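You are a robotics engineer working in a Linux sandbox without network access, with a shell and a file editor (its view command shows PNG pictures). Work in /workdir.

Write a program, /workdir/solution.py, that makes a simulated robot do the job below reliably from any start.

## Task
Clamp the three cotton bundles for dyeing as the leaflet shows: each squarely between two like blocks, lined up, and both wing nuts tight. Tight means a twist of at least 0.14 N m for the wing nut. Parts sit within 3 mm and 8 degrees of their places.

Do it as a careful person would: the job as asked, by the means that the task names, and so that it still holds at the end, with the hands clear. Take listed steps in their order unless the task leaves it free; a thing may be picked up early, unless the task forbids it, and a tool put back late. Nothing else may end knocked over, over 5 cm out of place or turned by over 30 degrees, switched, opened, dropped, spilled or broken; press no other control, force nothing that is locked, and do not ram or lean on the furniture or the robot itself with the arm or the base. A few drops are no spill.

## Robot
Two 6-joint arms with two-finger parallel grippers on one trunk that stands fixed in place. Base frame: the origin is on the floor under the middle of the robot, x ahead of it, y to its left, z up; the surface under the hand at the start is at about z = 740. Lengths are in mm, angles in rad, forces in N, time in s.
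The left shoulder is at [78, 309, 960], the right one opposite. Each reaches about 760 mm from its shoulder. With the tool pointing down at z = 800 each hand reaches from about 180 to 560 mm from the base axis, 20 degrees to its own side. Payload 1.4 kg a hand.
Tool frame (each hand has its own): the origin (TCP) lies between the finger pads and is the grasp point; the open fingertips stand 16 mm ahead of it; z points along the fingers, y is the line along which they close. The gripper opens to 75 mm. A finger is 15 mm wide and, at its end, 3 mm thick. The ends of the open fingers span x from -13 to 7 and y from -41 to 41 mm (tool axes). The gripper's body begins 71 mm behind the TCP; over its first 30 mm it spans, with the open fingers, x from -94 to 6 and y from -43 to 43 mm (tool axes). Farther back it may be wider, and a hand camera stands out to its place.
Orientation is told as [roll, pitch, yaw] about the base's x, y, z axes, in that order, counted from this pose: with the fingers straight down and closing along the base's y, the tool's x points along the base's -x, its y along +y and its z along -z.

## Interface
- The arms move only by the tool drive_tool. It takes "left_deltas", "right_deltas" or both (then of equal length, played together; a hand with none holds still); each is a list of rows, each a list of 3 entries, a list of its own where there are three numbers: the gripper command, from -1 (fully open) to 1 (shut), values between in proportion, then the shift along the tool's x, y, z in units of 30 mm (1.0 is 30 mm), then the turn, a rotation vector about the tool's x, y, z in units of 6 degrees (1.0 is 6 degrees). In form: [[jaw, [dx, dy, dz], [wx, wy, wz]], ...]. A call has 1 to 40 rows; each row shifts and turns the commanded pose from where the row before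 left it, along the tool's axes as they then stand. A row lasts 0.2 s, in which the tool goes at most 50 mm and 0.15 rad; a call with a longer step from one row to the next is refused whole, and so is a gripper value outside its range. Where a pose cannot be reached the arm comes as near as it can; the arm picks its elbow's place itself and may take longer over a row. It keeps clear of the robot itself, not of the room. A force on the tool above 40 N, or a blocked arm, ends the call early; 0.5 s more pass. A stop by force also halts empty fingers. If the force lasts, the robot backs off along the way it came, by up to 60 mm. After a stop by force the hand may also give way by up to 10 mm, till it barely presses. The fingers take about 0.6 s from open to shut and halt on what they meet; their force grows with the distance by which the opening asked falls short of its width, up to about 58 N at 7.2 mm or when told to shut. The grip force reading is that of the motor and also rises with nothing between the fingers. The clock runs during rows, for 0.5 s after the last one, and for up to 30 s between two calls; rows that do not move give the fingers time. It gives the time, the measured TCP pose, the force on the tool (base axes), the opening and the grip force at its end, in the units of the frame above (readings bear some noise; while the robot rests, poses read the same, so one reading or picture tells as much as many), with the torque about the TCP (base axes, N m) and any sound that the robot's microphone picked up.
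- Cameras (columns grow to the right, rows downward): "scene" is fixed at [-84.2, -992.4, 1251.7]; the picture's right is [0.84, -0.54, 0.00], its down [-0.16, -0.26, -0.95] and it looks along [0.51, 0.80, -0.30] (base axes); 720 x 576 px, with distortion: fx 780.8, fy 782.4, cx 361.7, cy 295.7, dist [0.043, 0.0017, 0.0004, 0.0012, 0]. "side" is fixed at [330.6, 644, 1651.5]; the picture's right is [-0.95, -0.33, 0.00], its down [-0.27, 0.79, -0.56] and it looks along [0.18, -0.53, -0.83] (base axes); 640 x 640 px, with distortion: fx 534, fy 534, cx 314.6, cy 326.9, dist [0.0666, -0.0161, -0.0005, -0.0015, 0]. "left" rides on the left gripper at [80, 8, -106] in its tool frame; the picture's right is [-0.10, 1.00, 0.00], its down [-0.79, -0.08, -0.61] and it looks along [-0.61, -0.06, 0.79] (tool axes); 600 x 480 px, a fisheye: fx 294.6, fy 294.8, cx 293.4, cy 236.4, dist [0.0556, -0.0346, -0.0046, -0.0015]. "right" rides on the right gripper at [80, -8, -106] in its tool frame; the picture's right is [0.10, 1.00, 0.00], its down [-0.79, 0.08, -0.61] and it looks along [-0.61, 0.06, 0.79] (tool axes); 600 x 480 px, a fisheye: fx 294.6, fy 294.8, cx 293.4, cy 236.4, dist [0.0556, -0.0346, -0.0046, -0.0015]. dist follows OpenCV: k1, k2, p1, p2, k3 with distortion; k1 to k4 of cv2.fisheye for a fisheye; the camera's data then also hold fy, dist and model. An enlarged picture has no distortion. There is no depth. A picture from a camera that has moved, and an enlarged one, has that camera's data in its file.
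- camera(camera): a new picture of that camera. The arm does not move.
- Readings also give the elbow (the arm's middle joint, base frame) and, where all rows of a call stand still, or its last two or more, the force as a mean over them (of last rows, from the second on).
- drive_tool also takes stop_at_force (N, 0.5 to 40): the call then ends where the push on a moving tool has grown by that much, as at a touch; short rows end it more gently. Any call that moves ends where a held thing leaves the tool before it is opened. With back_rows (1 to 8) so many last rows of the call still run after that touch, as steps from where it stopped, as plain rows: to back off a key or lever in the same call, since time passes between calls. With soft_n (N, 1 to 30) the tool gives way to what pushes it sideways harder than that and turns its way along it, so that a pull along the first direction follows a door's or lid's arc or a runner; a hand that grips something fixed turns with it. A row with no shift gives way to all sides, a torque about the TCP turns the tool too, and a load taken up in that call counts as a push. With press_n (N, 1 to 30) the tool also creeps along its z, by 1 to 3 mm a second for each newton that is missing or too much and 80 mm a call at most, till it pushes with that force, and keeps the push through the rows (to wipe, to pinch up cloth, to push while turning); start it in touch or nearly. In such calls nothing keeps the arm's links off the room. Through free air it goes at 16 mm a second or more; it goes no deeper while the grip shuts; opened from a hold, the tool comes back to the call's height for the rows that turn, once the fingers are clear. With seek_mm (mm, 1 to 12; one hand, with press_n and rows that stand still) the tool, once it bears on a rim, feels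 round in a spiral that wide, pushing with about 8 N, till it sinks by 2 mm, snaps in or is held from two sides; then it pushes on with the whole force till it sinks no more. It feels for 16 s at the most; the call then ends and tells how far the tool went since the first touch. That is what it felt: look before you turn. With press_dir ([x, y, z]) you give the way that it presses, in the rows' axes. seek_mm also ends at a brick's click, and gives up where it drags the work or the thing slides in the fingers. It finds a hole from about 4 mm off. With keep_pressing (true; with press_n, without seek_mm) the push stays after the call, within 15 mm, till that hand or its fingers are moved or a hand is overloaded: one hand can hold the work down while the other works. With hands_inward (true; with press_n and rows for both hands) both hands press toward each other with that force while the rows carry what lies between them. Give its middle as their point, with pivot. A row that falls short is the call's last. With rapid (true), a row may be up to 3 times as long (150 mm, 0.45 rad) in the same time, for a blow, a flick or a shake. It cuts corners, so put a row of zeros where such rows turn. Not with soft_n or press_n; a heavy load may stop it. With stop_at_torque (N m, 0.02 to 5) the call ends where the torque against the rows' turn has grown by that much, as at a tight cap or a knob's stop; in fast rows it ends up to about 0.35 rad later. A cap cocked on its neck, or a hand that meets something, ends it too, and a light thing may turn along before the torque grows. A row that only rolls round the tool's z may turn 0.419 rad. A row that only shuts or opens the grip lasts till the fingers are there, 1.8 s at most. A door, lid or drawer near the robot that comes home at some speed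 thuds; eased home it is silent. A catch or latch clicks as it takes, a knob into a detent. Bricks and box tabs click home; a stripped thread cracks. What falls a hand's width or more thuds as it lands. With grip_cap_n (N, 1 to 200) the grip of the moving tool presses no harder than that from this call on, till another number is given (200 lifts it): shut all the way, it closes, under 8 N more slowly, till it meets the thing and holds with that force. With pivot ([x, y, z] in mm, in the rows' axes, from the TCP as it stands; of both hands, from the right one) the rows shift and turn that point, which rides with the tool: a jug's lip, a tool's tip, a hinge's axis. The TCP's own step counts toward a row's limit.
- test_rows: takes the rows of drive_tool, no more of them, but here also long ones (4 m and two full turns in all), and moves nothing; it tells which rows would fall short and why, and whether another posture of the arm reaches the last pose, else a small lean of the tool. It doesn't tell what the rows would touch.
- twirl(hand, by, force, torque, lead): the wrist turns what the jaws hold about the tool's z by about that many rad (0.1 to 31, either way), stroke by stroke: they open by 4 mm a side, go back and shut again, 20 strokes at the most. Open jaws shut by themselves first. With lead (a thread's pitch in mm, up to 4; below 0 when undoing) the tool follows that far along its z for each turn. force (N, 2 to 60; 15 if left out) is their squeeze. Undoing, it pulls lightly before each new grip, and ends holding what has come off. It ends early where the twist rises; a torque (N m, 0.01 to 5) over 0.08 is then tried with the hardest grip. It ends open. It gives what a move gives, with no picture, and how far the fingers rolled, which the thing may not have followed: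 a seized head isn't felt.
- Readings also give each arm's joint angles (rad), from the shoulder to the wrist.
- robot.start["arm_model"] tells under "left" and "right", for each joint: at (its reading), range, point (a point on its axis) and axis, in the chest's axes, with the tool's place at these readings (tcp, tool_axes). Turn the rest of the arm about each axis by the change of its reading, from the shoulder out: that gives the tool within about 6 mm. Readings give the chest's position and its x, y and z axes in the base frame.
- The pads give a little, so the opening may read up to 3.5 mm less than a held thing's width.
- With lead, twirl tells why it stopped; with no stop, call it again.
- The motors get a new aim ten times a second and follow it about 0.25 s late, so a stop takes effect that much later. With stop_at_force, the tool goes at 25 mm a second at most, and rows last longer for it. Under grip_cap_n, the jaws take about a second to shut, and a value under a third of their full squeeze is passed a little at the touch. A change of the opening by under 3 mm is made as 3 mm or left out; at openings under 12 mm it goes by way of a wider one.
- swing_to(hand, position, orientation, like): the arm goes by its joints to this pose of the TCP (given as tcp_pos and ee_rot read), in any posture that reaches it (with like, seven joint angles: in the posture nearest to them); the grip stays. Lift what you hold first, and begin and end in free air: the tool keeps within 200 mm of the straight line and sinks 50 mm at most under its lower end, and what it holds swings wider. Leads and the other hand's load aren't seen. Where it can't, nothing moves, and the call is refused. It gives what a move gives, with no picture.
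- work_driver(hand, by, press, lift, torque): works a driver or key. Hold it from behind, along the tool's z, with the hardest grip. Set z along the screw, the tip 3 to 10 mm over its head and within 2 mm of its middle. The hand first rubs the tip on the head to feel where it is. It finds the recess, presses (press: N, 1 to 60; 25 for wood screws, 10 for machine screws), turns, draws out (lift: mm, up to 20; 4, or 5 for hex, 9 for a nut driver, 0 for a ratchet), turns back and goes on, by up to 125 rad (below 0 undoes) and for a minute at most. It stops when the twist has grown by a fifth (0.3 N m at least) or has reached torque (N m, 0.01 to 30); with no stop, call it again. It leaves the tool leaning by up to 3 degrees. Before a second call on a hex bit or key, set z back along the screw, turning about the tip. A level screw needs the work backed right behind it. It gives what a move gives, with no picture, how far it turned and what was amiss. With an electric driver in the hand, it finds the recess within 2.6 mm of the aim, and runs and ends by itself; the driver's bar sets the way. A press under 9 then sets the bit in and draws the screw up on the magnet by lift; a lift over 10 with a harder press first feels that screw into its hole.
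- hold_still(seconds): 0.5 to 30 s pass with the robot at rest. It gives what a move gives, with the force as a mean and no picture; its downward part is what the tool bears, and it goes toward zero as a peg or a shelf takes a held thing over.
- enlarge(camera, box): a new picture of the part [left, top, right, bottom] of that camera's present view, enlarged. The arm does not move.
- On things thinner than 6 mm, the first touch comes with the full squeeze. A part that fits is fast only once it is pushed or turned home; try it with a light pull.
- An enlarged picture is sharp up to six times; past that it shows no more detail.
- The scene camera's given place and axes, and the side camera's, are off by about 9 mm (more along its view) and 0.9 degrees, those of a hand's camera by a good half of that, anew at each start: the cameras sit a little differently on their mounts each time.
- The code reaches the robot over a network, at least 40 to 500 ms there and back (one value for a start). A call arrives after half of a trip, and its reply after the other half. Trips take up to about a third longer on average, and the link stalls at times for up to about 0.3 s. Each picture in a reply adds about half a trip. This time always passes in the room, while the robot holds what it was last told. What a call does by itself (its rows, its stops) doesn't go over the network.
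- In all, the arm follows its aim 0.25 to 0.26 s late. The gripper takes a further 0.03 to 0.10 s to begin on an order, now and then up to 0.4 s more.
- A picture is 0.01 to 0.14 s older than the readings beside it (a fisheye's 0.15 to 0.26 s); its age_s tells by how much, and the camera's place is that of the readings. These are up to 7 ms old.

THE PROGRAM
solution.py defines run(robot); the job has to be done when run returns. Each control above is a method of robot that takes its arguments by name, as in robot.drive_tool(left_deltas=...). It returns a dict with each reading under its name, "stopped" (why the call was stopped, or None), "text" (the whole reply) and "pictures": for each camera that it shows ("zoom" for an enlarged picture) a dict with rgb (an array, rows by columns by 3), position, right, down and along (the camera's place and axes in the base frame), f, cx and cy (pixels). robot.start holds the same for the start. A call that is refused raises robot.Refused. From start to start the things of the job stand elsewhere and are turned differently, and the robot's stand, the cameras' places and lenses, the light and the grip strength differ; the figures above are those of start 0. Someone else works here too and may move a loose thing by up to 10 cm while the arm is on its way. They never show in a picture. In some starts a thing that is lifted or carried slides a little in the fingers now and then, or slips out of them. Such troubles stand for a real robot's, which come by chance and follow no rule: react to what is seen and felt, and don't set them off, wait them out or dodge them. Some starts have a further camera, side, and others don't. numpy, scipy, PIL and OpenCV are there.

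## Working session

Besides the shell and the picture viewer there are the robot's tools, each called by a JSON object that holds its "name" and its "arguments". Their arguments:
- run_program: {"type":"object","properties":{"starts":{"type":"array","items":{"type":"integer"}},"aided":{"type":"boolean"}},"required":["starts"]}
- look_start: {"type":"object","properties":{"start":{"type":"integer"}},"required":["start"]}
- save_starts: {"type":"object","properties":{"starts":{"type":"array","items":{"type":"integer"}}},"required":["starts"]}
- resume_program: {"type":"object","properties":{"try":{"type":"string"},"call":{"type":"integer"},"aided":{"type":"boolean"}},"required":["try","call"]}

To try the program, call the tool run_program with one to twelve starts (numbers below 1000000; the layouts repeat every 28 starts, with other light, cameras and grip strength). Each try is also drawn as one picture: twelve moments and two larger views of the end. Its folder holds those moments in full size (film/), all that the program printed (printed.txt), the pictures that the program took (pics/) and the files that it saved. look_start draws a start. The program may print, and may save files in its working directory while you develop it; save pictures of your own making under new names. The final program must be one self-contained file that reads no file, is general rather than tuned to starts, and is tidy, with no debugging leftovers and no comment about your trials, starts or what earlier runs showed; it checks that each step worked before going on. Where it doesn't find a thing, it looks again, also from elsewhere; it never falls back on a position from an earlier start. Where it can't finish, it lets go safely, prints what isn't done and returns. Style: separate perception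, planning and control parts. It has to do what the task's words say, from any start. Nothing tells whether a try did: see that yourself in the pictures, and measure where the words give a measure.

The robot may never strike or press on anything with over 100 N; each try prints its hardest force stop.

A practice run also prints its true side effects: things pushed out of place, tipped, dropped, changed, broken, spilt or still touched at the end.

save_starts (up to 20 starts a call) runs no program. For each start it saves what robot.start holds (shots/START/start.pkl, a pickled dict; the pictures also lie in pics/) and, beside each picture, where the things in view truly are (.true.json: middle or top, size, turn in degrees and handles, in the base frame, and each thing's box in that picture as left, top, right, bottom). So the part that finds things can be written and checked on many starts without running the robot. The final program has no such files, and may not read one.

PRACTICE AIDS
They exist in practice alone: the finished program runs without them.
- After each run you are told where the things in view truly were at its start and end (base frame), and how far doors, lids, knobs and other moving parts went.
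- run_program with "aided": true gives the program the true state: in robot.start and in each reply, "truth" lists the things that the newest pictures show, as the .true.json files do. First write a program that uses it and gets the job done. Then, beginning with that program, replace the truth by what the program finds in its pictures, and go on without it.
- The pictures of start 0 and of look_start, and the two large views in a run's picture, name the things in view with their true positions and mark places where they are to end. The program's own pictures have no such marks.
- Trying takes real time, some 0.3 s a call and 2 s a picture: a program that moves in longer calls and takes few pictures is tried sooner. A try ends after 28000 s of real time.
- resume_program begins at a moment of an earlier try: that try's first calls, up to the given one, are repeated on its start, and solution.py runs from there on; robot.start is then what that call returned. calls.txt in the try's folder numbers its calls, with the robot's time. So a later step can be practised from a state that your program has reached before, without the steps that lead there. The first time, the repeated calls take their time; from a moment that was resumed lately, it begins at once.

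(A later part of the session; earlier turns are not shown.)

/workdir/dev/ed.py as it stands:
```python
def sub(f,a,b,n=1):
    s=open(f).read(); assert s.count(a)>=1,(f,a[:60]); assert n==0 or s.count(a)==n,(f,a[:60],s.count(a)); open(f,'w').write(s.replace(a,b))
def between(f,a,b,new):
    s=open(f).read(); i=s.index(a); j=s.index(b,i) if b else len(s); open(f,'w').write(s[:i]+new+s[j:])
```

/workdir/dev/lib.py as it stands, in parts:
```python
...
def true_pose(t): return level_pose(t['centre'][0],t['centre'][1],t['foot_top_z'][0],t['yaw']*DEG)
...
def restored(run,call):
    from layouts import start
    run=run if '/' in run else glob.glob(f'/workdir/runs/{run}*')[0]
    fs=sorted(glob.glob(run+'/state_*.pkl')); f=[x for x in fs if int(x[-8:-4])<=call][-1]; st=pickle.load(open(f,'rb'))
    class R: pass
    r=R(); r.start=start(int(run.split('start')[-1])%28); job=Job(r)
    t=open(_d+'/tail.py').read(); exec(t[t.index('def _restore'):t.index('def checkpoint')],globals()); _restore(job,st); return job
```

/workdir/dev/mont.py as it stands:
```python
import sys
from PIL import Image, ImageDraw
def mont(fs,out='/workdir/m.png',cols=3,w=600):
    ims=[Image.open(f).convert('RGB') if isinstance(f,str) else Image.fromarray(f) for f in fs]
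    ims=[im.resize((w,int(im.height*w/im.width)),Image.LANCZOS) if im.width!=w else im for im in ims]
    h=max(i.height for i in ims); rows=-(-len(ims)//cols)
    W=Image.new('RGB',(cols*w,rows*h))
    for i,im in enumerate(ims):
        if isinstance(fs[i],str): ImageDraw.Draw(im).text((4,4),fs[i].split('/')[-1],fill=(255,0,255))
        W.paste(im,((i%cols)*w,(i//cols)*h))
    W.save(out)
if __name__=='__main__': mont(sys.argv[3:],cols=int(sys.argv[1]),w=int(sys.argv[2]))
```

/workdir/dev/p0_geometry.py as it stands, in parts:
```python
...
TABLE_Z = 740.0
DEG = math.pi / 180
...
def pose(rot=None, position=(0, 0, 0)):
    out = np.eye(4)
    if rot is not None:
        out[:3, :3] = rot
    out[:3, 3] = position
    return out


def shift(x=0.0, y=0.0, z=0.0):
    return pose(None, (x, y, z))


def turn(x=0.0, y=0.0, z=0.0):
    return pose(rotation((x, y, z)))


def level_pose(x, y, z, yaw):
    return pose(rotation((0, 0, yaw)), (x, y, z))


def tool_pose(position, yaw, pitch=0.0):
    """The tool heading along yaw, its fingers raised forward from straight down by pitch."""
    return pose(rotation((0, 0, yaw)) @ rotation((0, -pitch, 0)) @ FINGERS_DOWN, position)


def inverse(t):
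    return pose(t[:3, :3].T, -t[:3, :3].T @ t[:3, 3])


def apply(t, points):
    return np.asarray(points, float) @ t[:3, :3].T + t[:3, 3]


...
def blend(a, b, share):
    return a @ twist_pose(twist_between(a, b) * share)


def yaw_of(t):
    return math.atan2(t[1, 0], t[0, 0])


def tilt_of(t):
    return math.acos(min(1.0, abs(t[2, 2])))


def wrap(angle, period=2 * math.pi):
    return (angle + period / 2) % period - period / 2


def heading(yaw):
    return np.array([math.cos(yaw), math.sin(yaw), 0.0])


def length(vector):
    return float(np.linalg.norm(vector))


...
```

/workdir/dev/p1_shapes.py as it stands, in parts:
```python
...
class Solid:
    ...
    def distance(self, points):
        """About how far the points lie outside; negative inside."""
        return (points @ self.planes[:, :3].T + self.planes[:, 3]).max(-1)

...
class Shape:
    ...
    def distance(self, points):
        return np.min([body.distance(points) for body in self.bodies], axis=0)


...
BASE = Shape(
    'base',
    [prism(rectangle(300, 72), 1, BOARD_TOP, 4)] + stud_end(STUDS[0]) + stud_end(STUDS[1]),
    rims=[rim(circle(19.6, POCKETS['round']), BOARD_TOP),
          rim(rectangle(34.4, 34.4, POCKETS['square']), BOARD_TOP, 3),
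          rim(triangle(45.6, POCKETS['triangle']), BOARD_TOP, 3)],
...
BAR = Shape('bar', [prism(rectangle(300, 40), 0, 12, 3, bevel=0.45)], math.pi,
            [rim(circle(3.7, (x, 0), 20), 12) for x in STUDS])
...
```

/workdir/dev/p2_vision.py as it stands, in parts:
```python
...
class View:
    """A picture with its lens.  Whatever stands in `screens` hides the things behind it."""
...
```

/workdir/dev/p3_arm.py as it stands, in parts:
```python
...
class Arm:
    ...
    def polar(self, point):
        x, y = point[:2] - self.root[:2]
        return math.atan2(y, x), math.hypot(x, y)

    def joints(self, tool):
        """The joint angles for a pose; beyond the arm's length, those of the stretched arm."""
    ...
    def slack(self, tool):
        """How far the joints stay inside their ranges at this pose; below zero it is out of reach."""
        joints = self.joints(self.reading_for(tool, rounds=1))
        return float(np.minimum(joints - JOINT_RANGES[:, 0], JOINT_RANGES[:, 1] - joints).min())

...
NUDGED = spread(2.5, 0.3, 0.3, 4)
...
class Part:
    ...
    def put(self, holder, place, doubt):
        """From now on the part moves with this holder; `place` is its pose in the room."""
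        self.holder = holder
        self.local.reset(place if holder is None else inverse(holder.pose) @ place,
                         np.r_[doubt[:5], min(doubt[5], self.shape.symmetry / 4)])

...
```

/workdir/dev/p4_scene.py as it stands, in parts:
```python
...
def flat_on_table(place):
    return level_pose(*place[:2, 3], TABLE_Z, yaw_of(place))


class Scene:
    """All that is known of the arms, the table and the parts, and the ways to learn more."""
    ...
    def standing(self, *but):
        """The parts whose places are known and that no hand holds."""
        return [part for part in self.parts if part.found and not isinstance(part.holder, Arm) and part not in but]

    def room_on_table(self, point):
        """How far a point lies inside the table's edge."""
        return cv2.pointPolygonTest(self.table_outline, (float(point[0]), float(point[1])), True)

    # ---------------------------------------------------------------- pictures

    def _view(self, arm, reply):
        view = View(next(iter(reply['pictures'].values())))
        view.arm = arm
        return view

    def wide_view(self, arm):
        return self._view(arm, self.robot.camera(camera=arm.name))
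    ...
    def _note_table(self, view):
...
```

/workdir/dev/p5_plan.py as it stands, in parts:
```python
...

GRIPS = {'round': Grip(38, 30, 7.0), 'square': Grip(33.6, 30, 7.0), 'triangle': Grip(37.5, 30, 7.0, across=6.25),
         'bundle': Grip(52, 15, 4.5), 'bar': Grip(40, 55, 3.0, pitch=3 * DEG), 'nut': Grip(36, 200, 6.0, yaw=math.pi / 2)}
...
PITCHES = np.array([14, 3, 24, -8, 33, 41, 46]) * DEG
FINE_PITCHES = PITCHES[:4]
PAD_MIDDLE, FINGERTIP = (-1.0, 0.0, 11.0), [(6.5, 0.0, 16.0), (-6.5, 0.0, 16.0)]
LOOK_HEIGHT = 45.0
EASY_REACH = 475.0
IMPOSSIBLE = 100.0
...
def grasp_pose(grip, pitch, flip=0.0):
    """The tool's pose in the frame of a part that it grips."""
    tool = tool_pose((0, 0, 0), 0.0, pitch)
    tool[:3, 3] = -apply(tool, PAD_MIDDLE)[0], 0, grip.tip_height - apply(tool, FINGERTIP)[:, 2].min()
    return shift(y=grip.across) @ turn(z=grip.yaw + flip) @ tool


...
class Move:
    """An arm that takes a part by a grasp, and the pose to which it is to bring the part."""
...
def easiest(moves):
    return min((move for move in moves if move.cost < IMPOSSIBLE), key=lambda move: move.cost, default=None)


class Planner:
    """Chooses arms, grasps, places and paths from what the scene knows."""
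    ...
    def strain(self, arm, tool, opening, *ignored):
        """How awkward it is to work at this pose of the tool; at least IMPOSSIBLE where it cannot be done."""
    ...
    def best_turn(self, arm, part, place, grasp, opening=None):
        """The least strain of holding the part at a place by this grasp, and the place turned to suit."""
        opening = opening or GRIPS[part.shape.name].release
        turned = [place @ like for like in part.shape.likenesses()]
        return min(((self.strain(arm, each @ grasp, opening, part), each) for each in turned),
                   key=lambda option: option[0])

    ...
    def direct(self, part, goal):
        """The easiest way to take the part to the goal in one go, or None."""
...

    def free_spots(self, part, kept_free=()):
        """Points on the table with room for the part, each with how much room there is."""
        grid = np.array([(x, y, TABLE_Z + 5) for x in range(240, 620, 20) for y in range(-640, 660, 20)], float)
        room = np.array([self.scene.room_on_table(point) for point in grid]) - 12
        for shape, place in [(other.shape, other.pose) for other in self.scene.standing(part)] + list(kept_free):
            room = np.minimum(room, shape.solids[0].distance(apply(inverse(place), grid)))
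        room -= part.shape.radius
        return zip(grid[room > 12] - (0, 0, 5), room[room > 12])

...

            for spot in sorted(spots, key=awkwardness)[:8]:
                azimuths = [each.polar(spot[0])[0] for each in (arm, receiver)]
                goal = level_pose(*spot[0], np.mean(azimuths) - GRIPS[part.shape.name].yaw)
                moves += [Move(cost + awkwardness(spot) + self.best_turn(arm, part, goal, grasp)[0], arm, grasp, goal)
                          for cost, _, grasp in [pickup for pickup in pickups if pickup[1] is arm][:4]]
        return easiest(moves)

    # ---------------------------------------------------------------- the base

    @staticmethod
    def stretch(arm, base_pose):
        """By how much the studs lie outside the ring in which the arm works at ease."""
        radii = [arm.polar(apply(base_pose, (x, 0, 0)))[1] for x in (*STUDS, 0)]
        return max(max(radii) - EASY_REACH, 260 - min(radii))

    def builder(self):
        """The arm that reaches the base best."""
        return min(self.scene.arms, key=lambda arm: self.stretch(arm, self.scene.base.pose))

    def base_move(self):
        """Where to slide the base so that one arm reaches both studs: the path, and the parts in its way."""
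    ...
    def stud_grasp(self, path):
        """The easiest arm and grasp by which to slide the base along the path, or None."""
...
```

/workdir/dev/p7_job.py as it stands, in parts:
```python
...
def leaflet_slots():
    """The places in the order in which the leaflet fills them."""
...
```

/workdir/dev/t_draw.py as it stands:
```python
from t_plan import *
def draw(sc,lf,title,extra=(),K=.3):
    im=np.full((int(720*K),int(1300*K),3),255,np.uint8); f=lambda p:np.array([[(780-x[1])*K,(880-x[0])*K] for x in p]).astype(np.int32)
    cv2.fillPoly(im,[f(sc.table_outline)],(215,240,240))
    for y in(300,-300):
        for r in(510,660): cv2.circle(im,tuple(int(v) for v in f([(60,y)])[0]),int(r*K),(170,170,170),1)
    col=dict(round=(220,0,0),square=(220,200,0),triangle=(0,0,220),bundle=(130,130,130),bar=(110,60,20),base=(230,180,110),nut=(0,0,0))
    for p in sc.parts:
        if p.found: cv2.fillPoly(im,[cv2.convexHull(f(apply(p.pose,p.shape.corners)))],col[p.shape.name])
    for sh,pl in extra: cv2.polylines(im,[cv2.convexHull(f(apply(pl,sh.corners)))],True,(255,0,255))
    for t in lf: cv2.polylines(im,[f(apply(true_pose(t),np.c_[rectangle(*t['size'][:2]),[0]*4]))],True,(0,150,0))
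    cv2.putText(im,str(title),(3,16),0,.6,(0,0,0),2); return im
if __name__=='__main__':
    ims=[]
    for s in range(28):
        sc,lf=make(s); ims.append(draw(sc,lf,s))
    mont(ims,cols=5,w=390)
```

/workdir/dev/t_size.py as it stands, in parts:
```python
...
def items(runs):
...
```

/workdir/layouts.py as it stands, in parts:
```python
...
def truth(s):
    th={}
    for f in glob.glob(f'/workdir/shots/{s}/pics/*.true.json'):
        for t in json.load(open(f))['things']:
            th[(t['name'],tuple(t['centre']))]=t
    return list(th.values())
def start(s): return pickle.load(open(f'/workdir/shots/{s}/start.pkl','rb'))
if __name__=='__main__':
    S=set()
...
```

View /workdir/m.png

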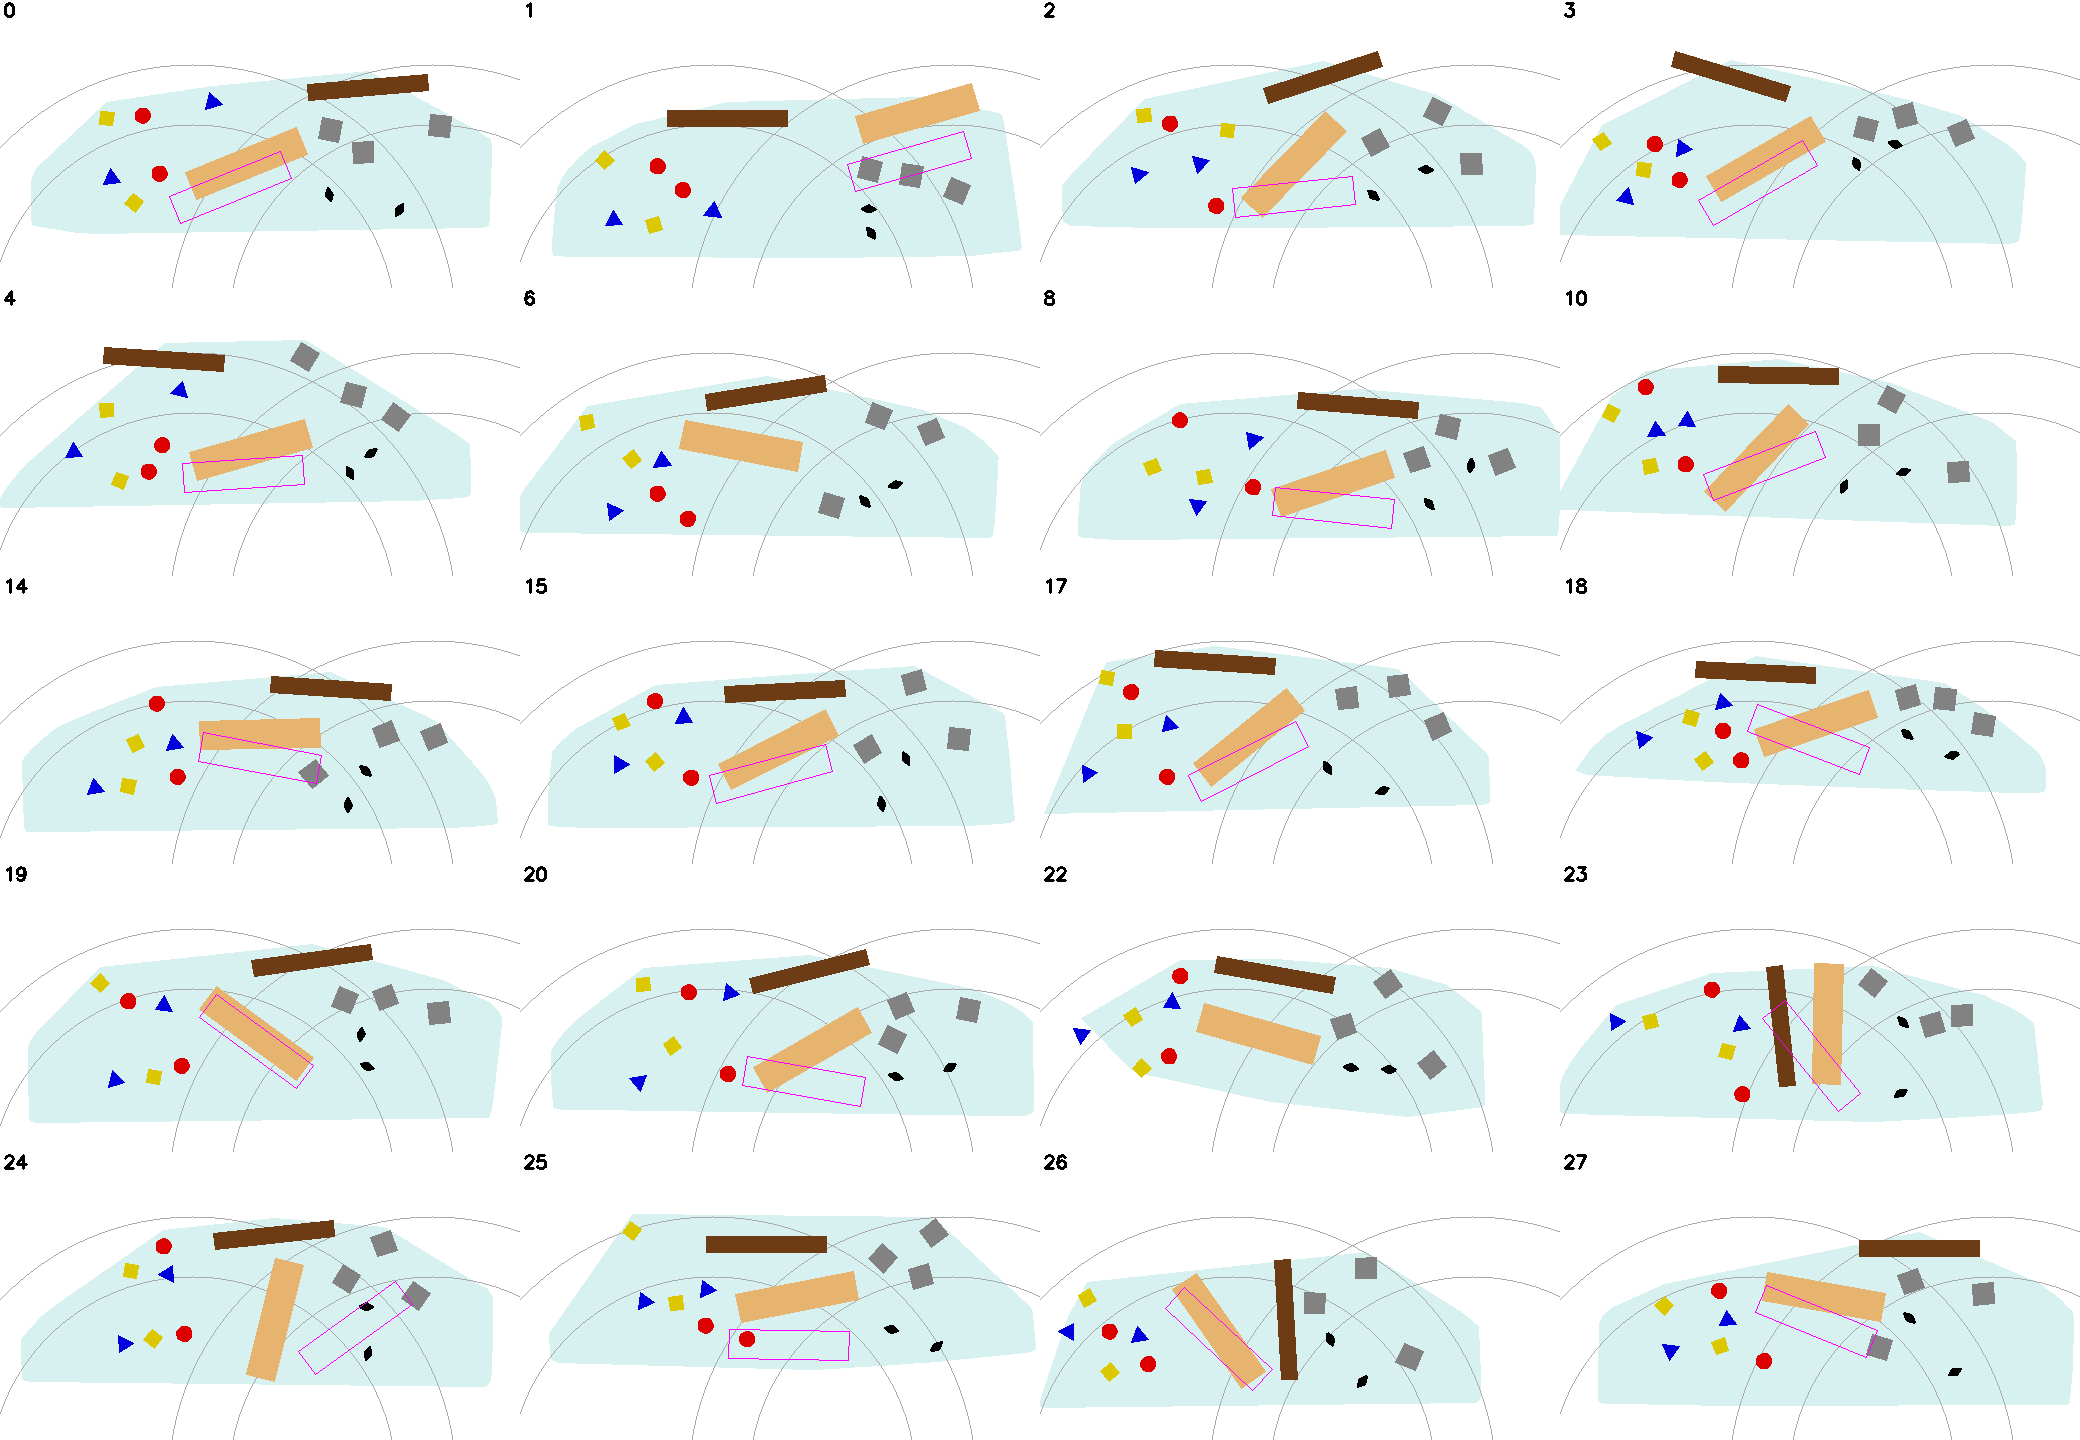

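```bash
cd /workdir/dev && export OMP_NUM_THREADS=1 OPENBLAS_NUM_THREADS=1 && cat ed.py && python - <<'E'
from ed import *
between('p5_plan.py','    def free_spots(','    # ---------------------------------------------------------------- the base','''    # ---------------------------------------------------------------- bringing parts within reach

    def room(self, part, points, yaw, kept_free=()):
        """How far the part would keep from the table's edge and from all else, at each of the points."""
        spine, girth = (np.linspace(-135, 135, 10), 24) if part.shape is BAR else ([0.0], part.shape.radius)
        discs = (points[:, None] + np.outer(spine, heading(yaw)) + (0, 0, 5)).reshape(-1, 3)
        room = np.array([self.scene.room_on_table(disc) for disc in discs]) - 12
        for shape, place in [(other.shape, other.pose) for other in self.scene.standing(part)] + list(kept_free):
            room = np.minimum(room, shape.solids[0].distance(apply(inverse(place), discs)))
        return room.reshape(len(points), -1).min(1) - girth

    def taking_strain(self, arm, part, place):
        """How awkward it would be for the arm to take the part from this place."""
        grip = GRIPS[part.shape.name]
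        return self.best_turn(arm, part, place, grasp_pose(grip, grip.pitch), grip.opening)[0]

    def relay(self, part, receiver, kept_free=()):
        """A move that sets the part down on the table where the receiving arm gets at it well, or None."""
        pickups = sorted(self.pickups(part, FINE_PITCHES if part.shape is BAR else PITCHES), key=lambda pickup: pickup[0])
        yaws = np.arange(0, 180, 15) * DEG if part.shape is BAR else [0.0]
        spots = [(point, yaw, room) for yaw in yaws if pickups
                 for point, room in zip(TABLE_GRID, self.room(part, TABLE_GRID, yaw, kept_free)) if room > 12]
        moves = []
        for arm in {pickup[1] for pickup in pickups}:
            def awkwardness(spot):
                point, _, room = spot
                return (max(0, abs(receiver.polar(point)[1] - 370) - 80) / 25 + max(0, arm.polar(point)[1] - 480) / 25
                        + max(0, 50 - room) / 15 + length(point - part.position) / 400)

            for spot in sorted(spots, key=awkwardness)[:12]:
                point, yaw, _ = spot
                if part.shape is not BAR:
                    yaw = np.mean([each.polar(point)[0] for each in (arm, receiver)]) - GRIPS[part.shape.name].yaw
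                goal = level_pose(*point, yaw)
                spot_cost = awkwardness(spot) + min(20.0, self.taking_strain(receiver, part, goal))
                moves += [Move(cost + spot_cost + self.best_turn(arm, part, goal, grasp)[0], arm, grasp, goal)
                          for cost, _, grasp in [pickup for pickup in pickups if pickup[1] is arm][:4]]
        return easiest(moves)

    @staticmethod
    def press_pose(arm, point, roll):
        """The pose, as upright as the arm's reach allows, at which the shut fingertips bear on a point."""
        for pitch in np.arange(0, 56, 3) * DEG:
            tool = tool_pose((0, 0, 0), arm.polar(point)[0], pitch) @ turn(z=roll)
            tips = apply(tool, SHUT_TIPS)
            tool[:3, 3] = point - (*tips[:, :2].mean(0), tips[:, 2].min())
            if arm.slack(tool) > 0.06:
                break
        return tool

    def drag(self, part, receiver):
        """How to draw in a part that no grasp reaches by pressing on its top: the arm and the tool's poses, or None."""
        yaw, top = yaw_of(part.pose), np.array([0, 0, part.shape.height])
        steps = np.array([(x, y, 0) for x in range(-200, 1, 10) for y in range(-300, 301, 20)])
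        points = flat_on_table(part.pose)[:3, 3] + steps
        options = [(length(step) / 100 + max(0, 35 - room) / 8 + max(0, arm.polar(point)[1] - 490) / 15 + 3 * (arm is not receiver),
                    arm, point)
                   for step, point, room in zip(steps, points, self.room(part, points, yaw)) if room > 10
                   for arm in self.scene.arms if arm.polar(point)[1] < 540]
        for _, taker, point in sorted(options, key=lambda option: option[0]):
            track = np.linspace(part.position, point, 2 + int(length(point - part.position) / 25))
            rooms = self.room(part, track, yaw)
            if rooms[1:].min() < min(8, rooms[0]) or self.taking_strain(taker, part, level_pose(*point, yaw)) >= IMPOSSIBLE:
                continue
            ways = [(arm, [self.press_pose(arm, each + top, roll) for each in track])
                    for arm in self.scene.arms if arm.polar(part.position)[1] < 750 for roll in PRESS_ROLLS]
            costs = [max(self.strain(arm, tool, 0, part) for tool in tools) + tilt_of(tools[0]) for arm, tools in ways]
            if min(costs, default=IMPOSSIBLE) < IMPOSSIBLE:
                return ways[np.argmin(costs)]

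''')
sub('p5_plan.py',"LOOK_HEIGHT = 45.0\n","""SHUT_TIPS = [(x, y, 16.0) for x in (-6.5, 6.5) for y in (-2.5, 2.5)]
PRESS_ROLLS = np.array([-90, 0, 90]) * DEG
TABLE_GRID = np.array([(x, y, TABLE_Z) for x in range(240, 620, 20) for y in range(-640, 660, 20)])
LOOK_HEIGHT = 45.0
""")
E
cat > t_plan.py <<'E'
from lib import *
from layouts import truth,start
import time
class R: pass
def make(s):
    r=R(); r.start=start(s); sc=Scene(r); T=truth(s); P=[]
    for t in T:
        n=t['name']; k=[k for k in('round','square','triangle','bundle','bar','base','nut') if k in n]
        if not k: continue
        p=[p for p in sc.parts if p.shape.name==k[0] and not p.found][0]; p.put(None,true_pose(t),NUDGED); p.found=True
    for a in sc.arms:
        v=View(r.start['pictures'][a.name]); v.arm=a; sc._note_table(v)
    pts=np.vstack([apply(p.pose,p.shape.corners)[:,:2] for p in sc.parts if p.found])
    sc.table_outline=cv2.convexHull(np.vstack([sc.table_outline,pts+[60,0]]).astype(np.float32))[:,0]
    return sc,[t for t in T if 'leaflet' in t['name']]
def bring(pl,p,a,out,kept=()):
    t0=time.time(); m=pl.relay(p,a,kept)
    if m:
        if p.shape is BAR: out.append('bar>%s%s%d'%(m.arm.name[0],m.goal[:2,3].astype(int),yaw_of(m.goal)/DEG)+'(%.0fs)'%(time.time()-t0))
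        p.put(None,m.goal,NUDGED); return True
    d=pl.drag(p,a)
    if d:
        arm,tools=d; step=(apply(tools[-1],(0,0,16))-apply(tools[0],(0,0,16)))*(1,1,0)
        out.append('%s~%s%s tilt%d roll%d(%.0fs)'%(p.shape.name,arm.name[0],step[:2].astype(int),tilt_of(tools[0])/DEG,arm.joints(tools[0])[5]/DEG,time.time()-t0))
        p.put(None,shift(*step)@p.pose,NUDGED); return True
    out.append('STUCK '+p.shape.name+'(%.0fs)'%(time.time()-t0)); return False
def play(sc,out):
    pl=Planner(sc); b=sc.base
    a=pl.builder(); st=pl.stretch(a,b.pose); out+=['stretch',int(st)]
    if st>0:
        path,way=pl.base_move()
        if path is None: out+=['NO BASE MOVE']; return
        for p in way: bring(pl,p,min(sc.arms,key=lambda a:pl.stretch(a,path[-1])),out,[(BASE,q) for q in path])
        m=pl.stud_grasp(path); out+=['->',(path[-1]-b.pose)[:2,3].astype(int),int(wrap(yaw_of(path[-1])-yaw_of(b.pose))/DEG),[p.shape.name for p in way],m.arm.name if m else 'NO STUD']
        b.put(None,path[-1],NUDGED); a=pl.builder()
    out+=[a.name,'|']; rel=0
    for sl in leaflet_slots():
        for n in range(5):
            ps=[p for p in sc.standing() if p.shape is sl.shape and p.holder is None]
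            ms=[(m,p) for p in ps for m in [pl.direct(p,b.pose@sl.place)] if m]
            if ms: p=min(ms,key=lambda o:o[0].cost)[1]; break
            p=min(ps,key=lambda p:min(x.polar(p.position)[1] for x in sc.arms)); rel+=1
            if not bring(pl,p,a,out): break
        else: out.append('LOOP '+sl.label)
        p.put(b,b.pose@sl.place,NUDGED)
    out.append('moves %d'%rel)
if __name__=='__main__':
  for s in map(int,sys.argv[1:]) if sys.argv[1:] else range(28):
    t0=time.time(); sc,lf=make(s); out=[s]; play(sc,out)
    print(*out,'%.0fs'%(time.time()-t0),flush=True)
E
(python t_plan.py $(seq 0 2 27) > /tmp/a.txt 2>&1 &  python t_plan.py $(seq 1 2 27) > /tmp/b.txt 2>&1; wait); cat /tmp/a.txt /tmp/b.txt | sort -n
```

```text
def sub(f,a,b,n=1):
    s=open(f).read(); assert s.count(a)>=1,(f,a[:60]); assert n==0 or s.count(a)==n,(f,a[:60],s.count(a)); open(f,'w').write(s.replace(a,b))
def between(f,a,b,new):
    s=open(f).read(); i=s.index(a); j=s.index(b,i) if b else len(s); open(f,'w').write(s[:i]+new+s[j:])
0 stretch 51 -> [-60  40] 0 [] left left | bar~r[-130  -40] tilt24 roll-85(0s) bar>r[460 -60]45(1s) bar>r[460 -60]45(1s) bar>r[460 -60]45(1s) bar>r[460 -60]45(1s) LOOP bar moves 9 14s
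1 stretch 98 -> [-120   20] 0 ['bundle', 'bundle'] right right | bar~l[-40   0] tilt3 roll85(0s) bar>l[300 100]90(1s) moves 7 18s
2 stretch 83 -> [-80   0] -40 [] left left | bar~l[-160   80] tilt45 roll0(1s) moves 3 8s
3 stretch 34 -> [-60  20] 0 [] left left | bar~l[-180  160] tilt26 roll-85(0s) moves 5 9s
4 stretch 52 -> [-60  20] -12 [] right left | bundle~l[-180  140] tilt54 roll0(1s) bar~l[-160    0] tilt29 roll-86(0s) moves 4 8s
5 stretch -88 left | moves 0 3s
6 stretch -20 left | bar~l[ -80 -280] tilt11 roll-85(1s) bar>r[400   0]119(1s) moves 5 10s
7 stretch -58 left | moves 1 4s
8 stretch 54 -> [-59   0] -24 [] right left | bar~r[-110   60] tilt26 roll0(1s) moves 1 6s
9 stretch -58 left | moves 0 3s
10 stretch 24 -> [-20 -20] -24 [] left left | bar~l[-120  160] tilt21 roll85(0s) moves 5 10s
11 stretch 32 -> [19 20] 40 [] left left | moves 1 6s
12 stretch 105 -> [-100   20] -24 [] right left | moves 3 8s
13 stretch 26 -> [20 20] -12 [] left left | moves 0 5s
14 stretch 46 -> [-60   0] -12 ['bundle'] left left | bar~l[-50 260] tilt39 roll0(1s) moves 1 8s
15 stretch 52 -> [-60  20] -12 [] right left | bar~l[-70  20] tilt11 roll-85(0s) moves 3 7s
16 stretch -5 left | moves 0 3s
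17 stretch 43 -> [-59   0] -11 [] left left | square~l[-140  -80] tilt39 roll0(0s) bar~l[-120   40] tilt21 roll85(0s) moves 6 12s
18 stretch 95 -> [-40  19] -39 [] right left | STUCK bar(0s) moves 3 6s
19 stretch 0 -> [-20   0] 0 [] left left | bar~l[-100 -140] tilt33 roll86(1s) moves 3 7s
20 stretch 70 -> [-80  20] -40 [] right left | bar~l[-100   60] tilt29 roll0(0s) moves 1 5s
21 stretch -24 left | moves 0 3s
22 stretch -40 left | bar~l[-50 -20] tilt8 roll85(0s) moves 3 6s
23 stretch 107 -> [-80  40] 40 [] left left | STUCK bar(15s) moves 3 23s
24 stretch 103 -> [ -19 -200] -40 ['bundle', 'bundle', 'nut'] left right | bundle~r[-120 -140] tilt21 roll-85(0s) bar~l[-160   20] tilt29 roll86(1s) moves 7 14s
25 stretch 115 -> [-120   20] -12 ['round'] right left | square~l[-160  -40] tilt42 roll0(0s) bar~l[-110   40] tilt21 roll-85(0s) moves 6 14s
26 stretch 16 -> [-20   0] 11 [] left left | moves 1 6s
27 stretch 58 -> [-60  19] -12 ['bundle'] right left | bar~r[-90 -80] tilt29 roll0(1s) moves 3 10s
```

```bash
cd /workdir/dev && export OMP_NUM_THREADS=1 OPENBLAS_NUM_THREADS=1 && python - <<'E'
from t_plan import *
sc,lf=make(23); pl=Planner(sc); b=sc.base
print(b.position,yaw_of(b.pose)/DEG, sc.table_outline.astype(int).tolist())
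for dx,dy,dyaw in [(-80,-200,-40),(-60,-200,-40),(-80,-160,-40),(-100,-200,-25)]:
    goal=level_pose(*b.position+(dx,dy,0),yaw_of(b.pose)+dyaw*DEG)
    path=[blend(b.pose,goal,s) for s in np.linspace(0,1,6)[1:]]
    gaps={p.shape.name+str(i):np.round([BASE.solids[0].distance(apply(inverse(pl_)@p.pose,p.shape.corners)).min() for pl_ in path]) for i,p in enumerate(sc.standing(b))}
    print(dx,dy,dyaw,[pl.stretch(a,goal) for a in sc.arms],min(sc.room_on_table(c) for c in apply(goal,BASE.solids[0].vertices)),{k:v for k,v in gaps.items() if v.min()<25})
for run,call in (('032_start11',400),('032_start7',317),('032_start13',321),('032_start16',323)):
    j=restored(run,call); o=j.scene.table_outline; print(run,o.min(0),o.max(0))
E
```

```text
[480. 111. 740.] 179.0 [[690, 144], [685, 222], [681, 262], [644, 405], [567, 653], [360, 765], [344, 773], [321, 783], [306, 785], [269, 783], [259, 776], [258, 772], [256, 757], [237, 4], [237, -6], [246, -186], [249, -241], [258, -380], [260, -397], [260, -405], [262, -414], [263, -417], [265, -422], [283, -425], [316, -422], [394, -414], [435, -409], [481, -402], [490, -392], [502, -374], [517, -354], [587, -250], [679, 0], [689, 72]]
-80 -200 -40 [170.67107499391125, -19.20845931360924] 25.12870185284521 {'bundle6': array([  1.,   1.,   3.,  65., 122.]), 'bundle7': array([147.,  93.,  37.,   1.,   1.]), 'bundle8': array([220., 160.,  96.,  29.,   1.]), 'nut10': array([93., 41., -4., -7.,  9.]), 'nut11': array([114.,  90.,  62.,  33.,   3.])}
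-60 -200 -40 [184.40551021427734, 0.04780641366215832] 45.10325795990938 {'bundle6': array([  1.,   1.,   1.,  56., 109.]), 'bundle7': array([147.,  96.,  42.,   1.,   1.]), 'bundle8': array([221., 163., 101.,  38.,   2.]), 'nut10': array([93., 43., -4., -7., -4.]), 'nut11': array([115.,  92.,  67.,  41.,  16.])}
-80 -160 -40 [141.8858266991483, -6.595351581805346] 25.35782817185849 {'bundle6': array([ 1.,  1.,  1., 38., 92.]), 'bundle7': array([154., 109.,  58.,   6.,   1.]), 'nut10': array([100.,  56.,   9.,  -7.,  -7.])}
-100 -200 -25 [149.2896142323192, -11.80282434017164] -10.512365236444507 {'bundle6': array([ 1.,  1.,  1., 40., 99.]), 'bundle7': array([149., 100.,  49.,   1.,   1.]), 'bundle8': array([225., 172., 117.,  58.,  22.]), 'nut10': array([95., 47., -4., -7.,  2.]), 'nut11': array([106.,  76.,  42.,   6.,  -7.])}
032_start11 [ 158.6  -416.07] [875.82 837.87]
032_start7 [ 181.17 -414.07] [870.61 774.89]
032_start13 [ 204.76 -325.73] [871.07 970.39]
032_start16 [ 197.64 -468.  ] [829.71 718.99]
```

```bash
cd /workdir/dev && export OMP_NUM_THREADS=1 OPENBLAS_NUM_THREADS=1 && python - <<'E'
from t_draw import *
ims=[]
for run,call in (('032_start11',400),('032_start7',317),('032_start13',321),('032_start16',323)):
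    j=restored(run,call); s=int(run.split('start')[1]); sc,lf=make(s)
    im=draw(j.scene,[],run,K=.5); f=lambda p:np.array([[(780-x[1])*.5,(880-x[0])*.5] for x in p]).astype(np.int32)
    cv2.polylines(im,[f(sc.table_outline)],True,(255,0,0)); ims.append(im)
ims+=[f'/workdir/shots/11/pics/000_scene.png',f'/workdir/shots/11/pics/000_left.png']
mont(ims,cols=2,w=650)
E
```

```text
(no output)
```

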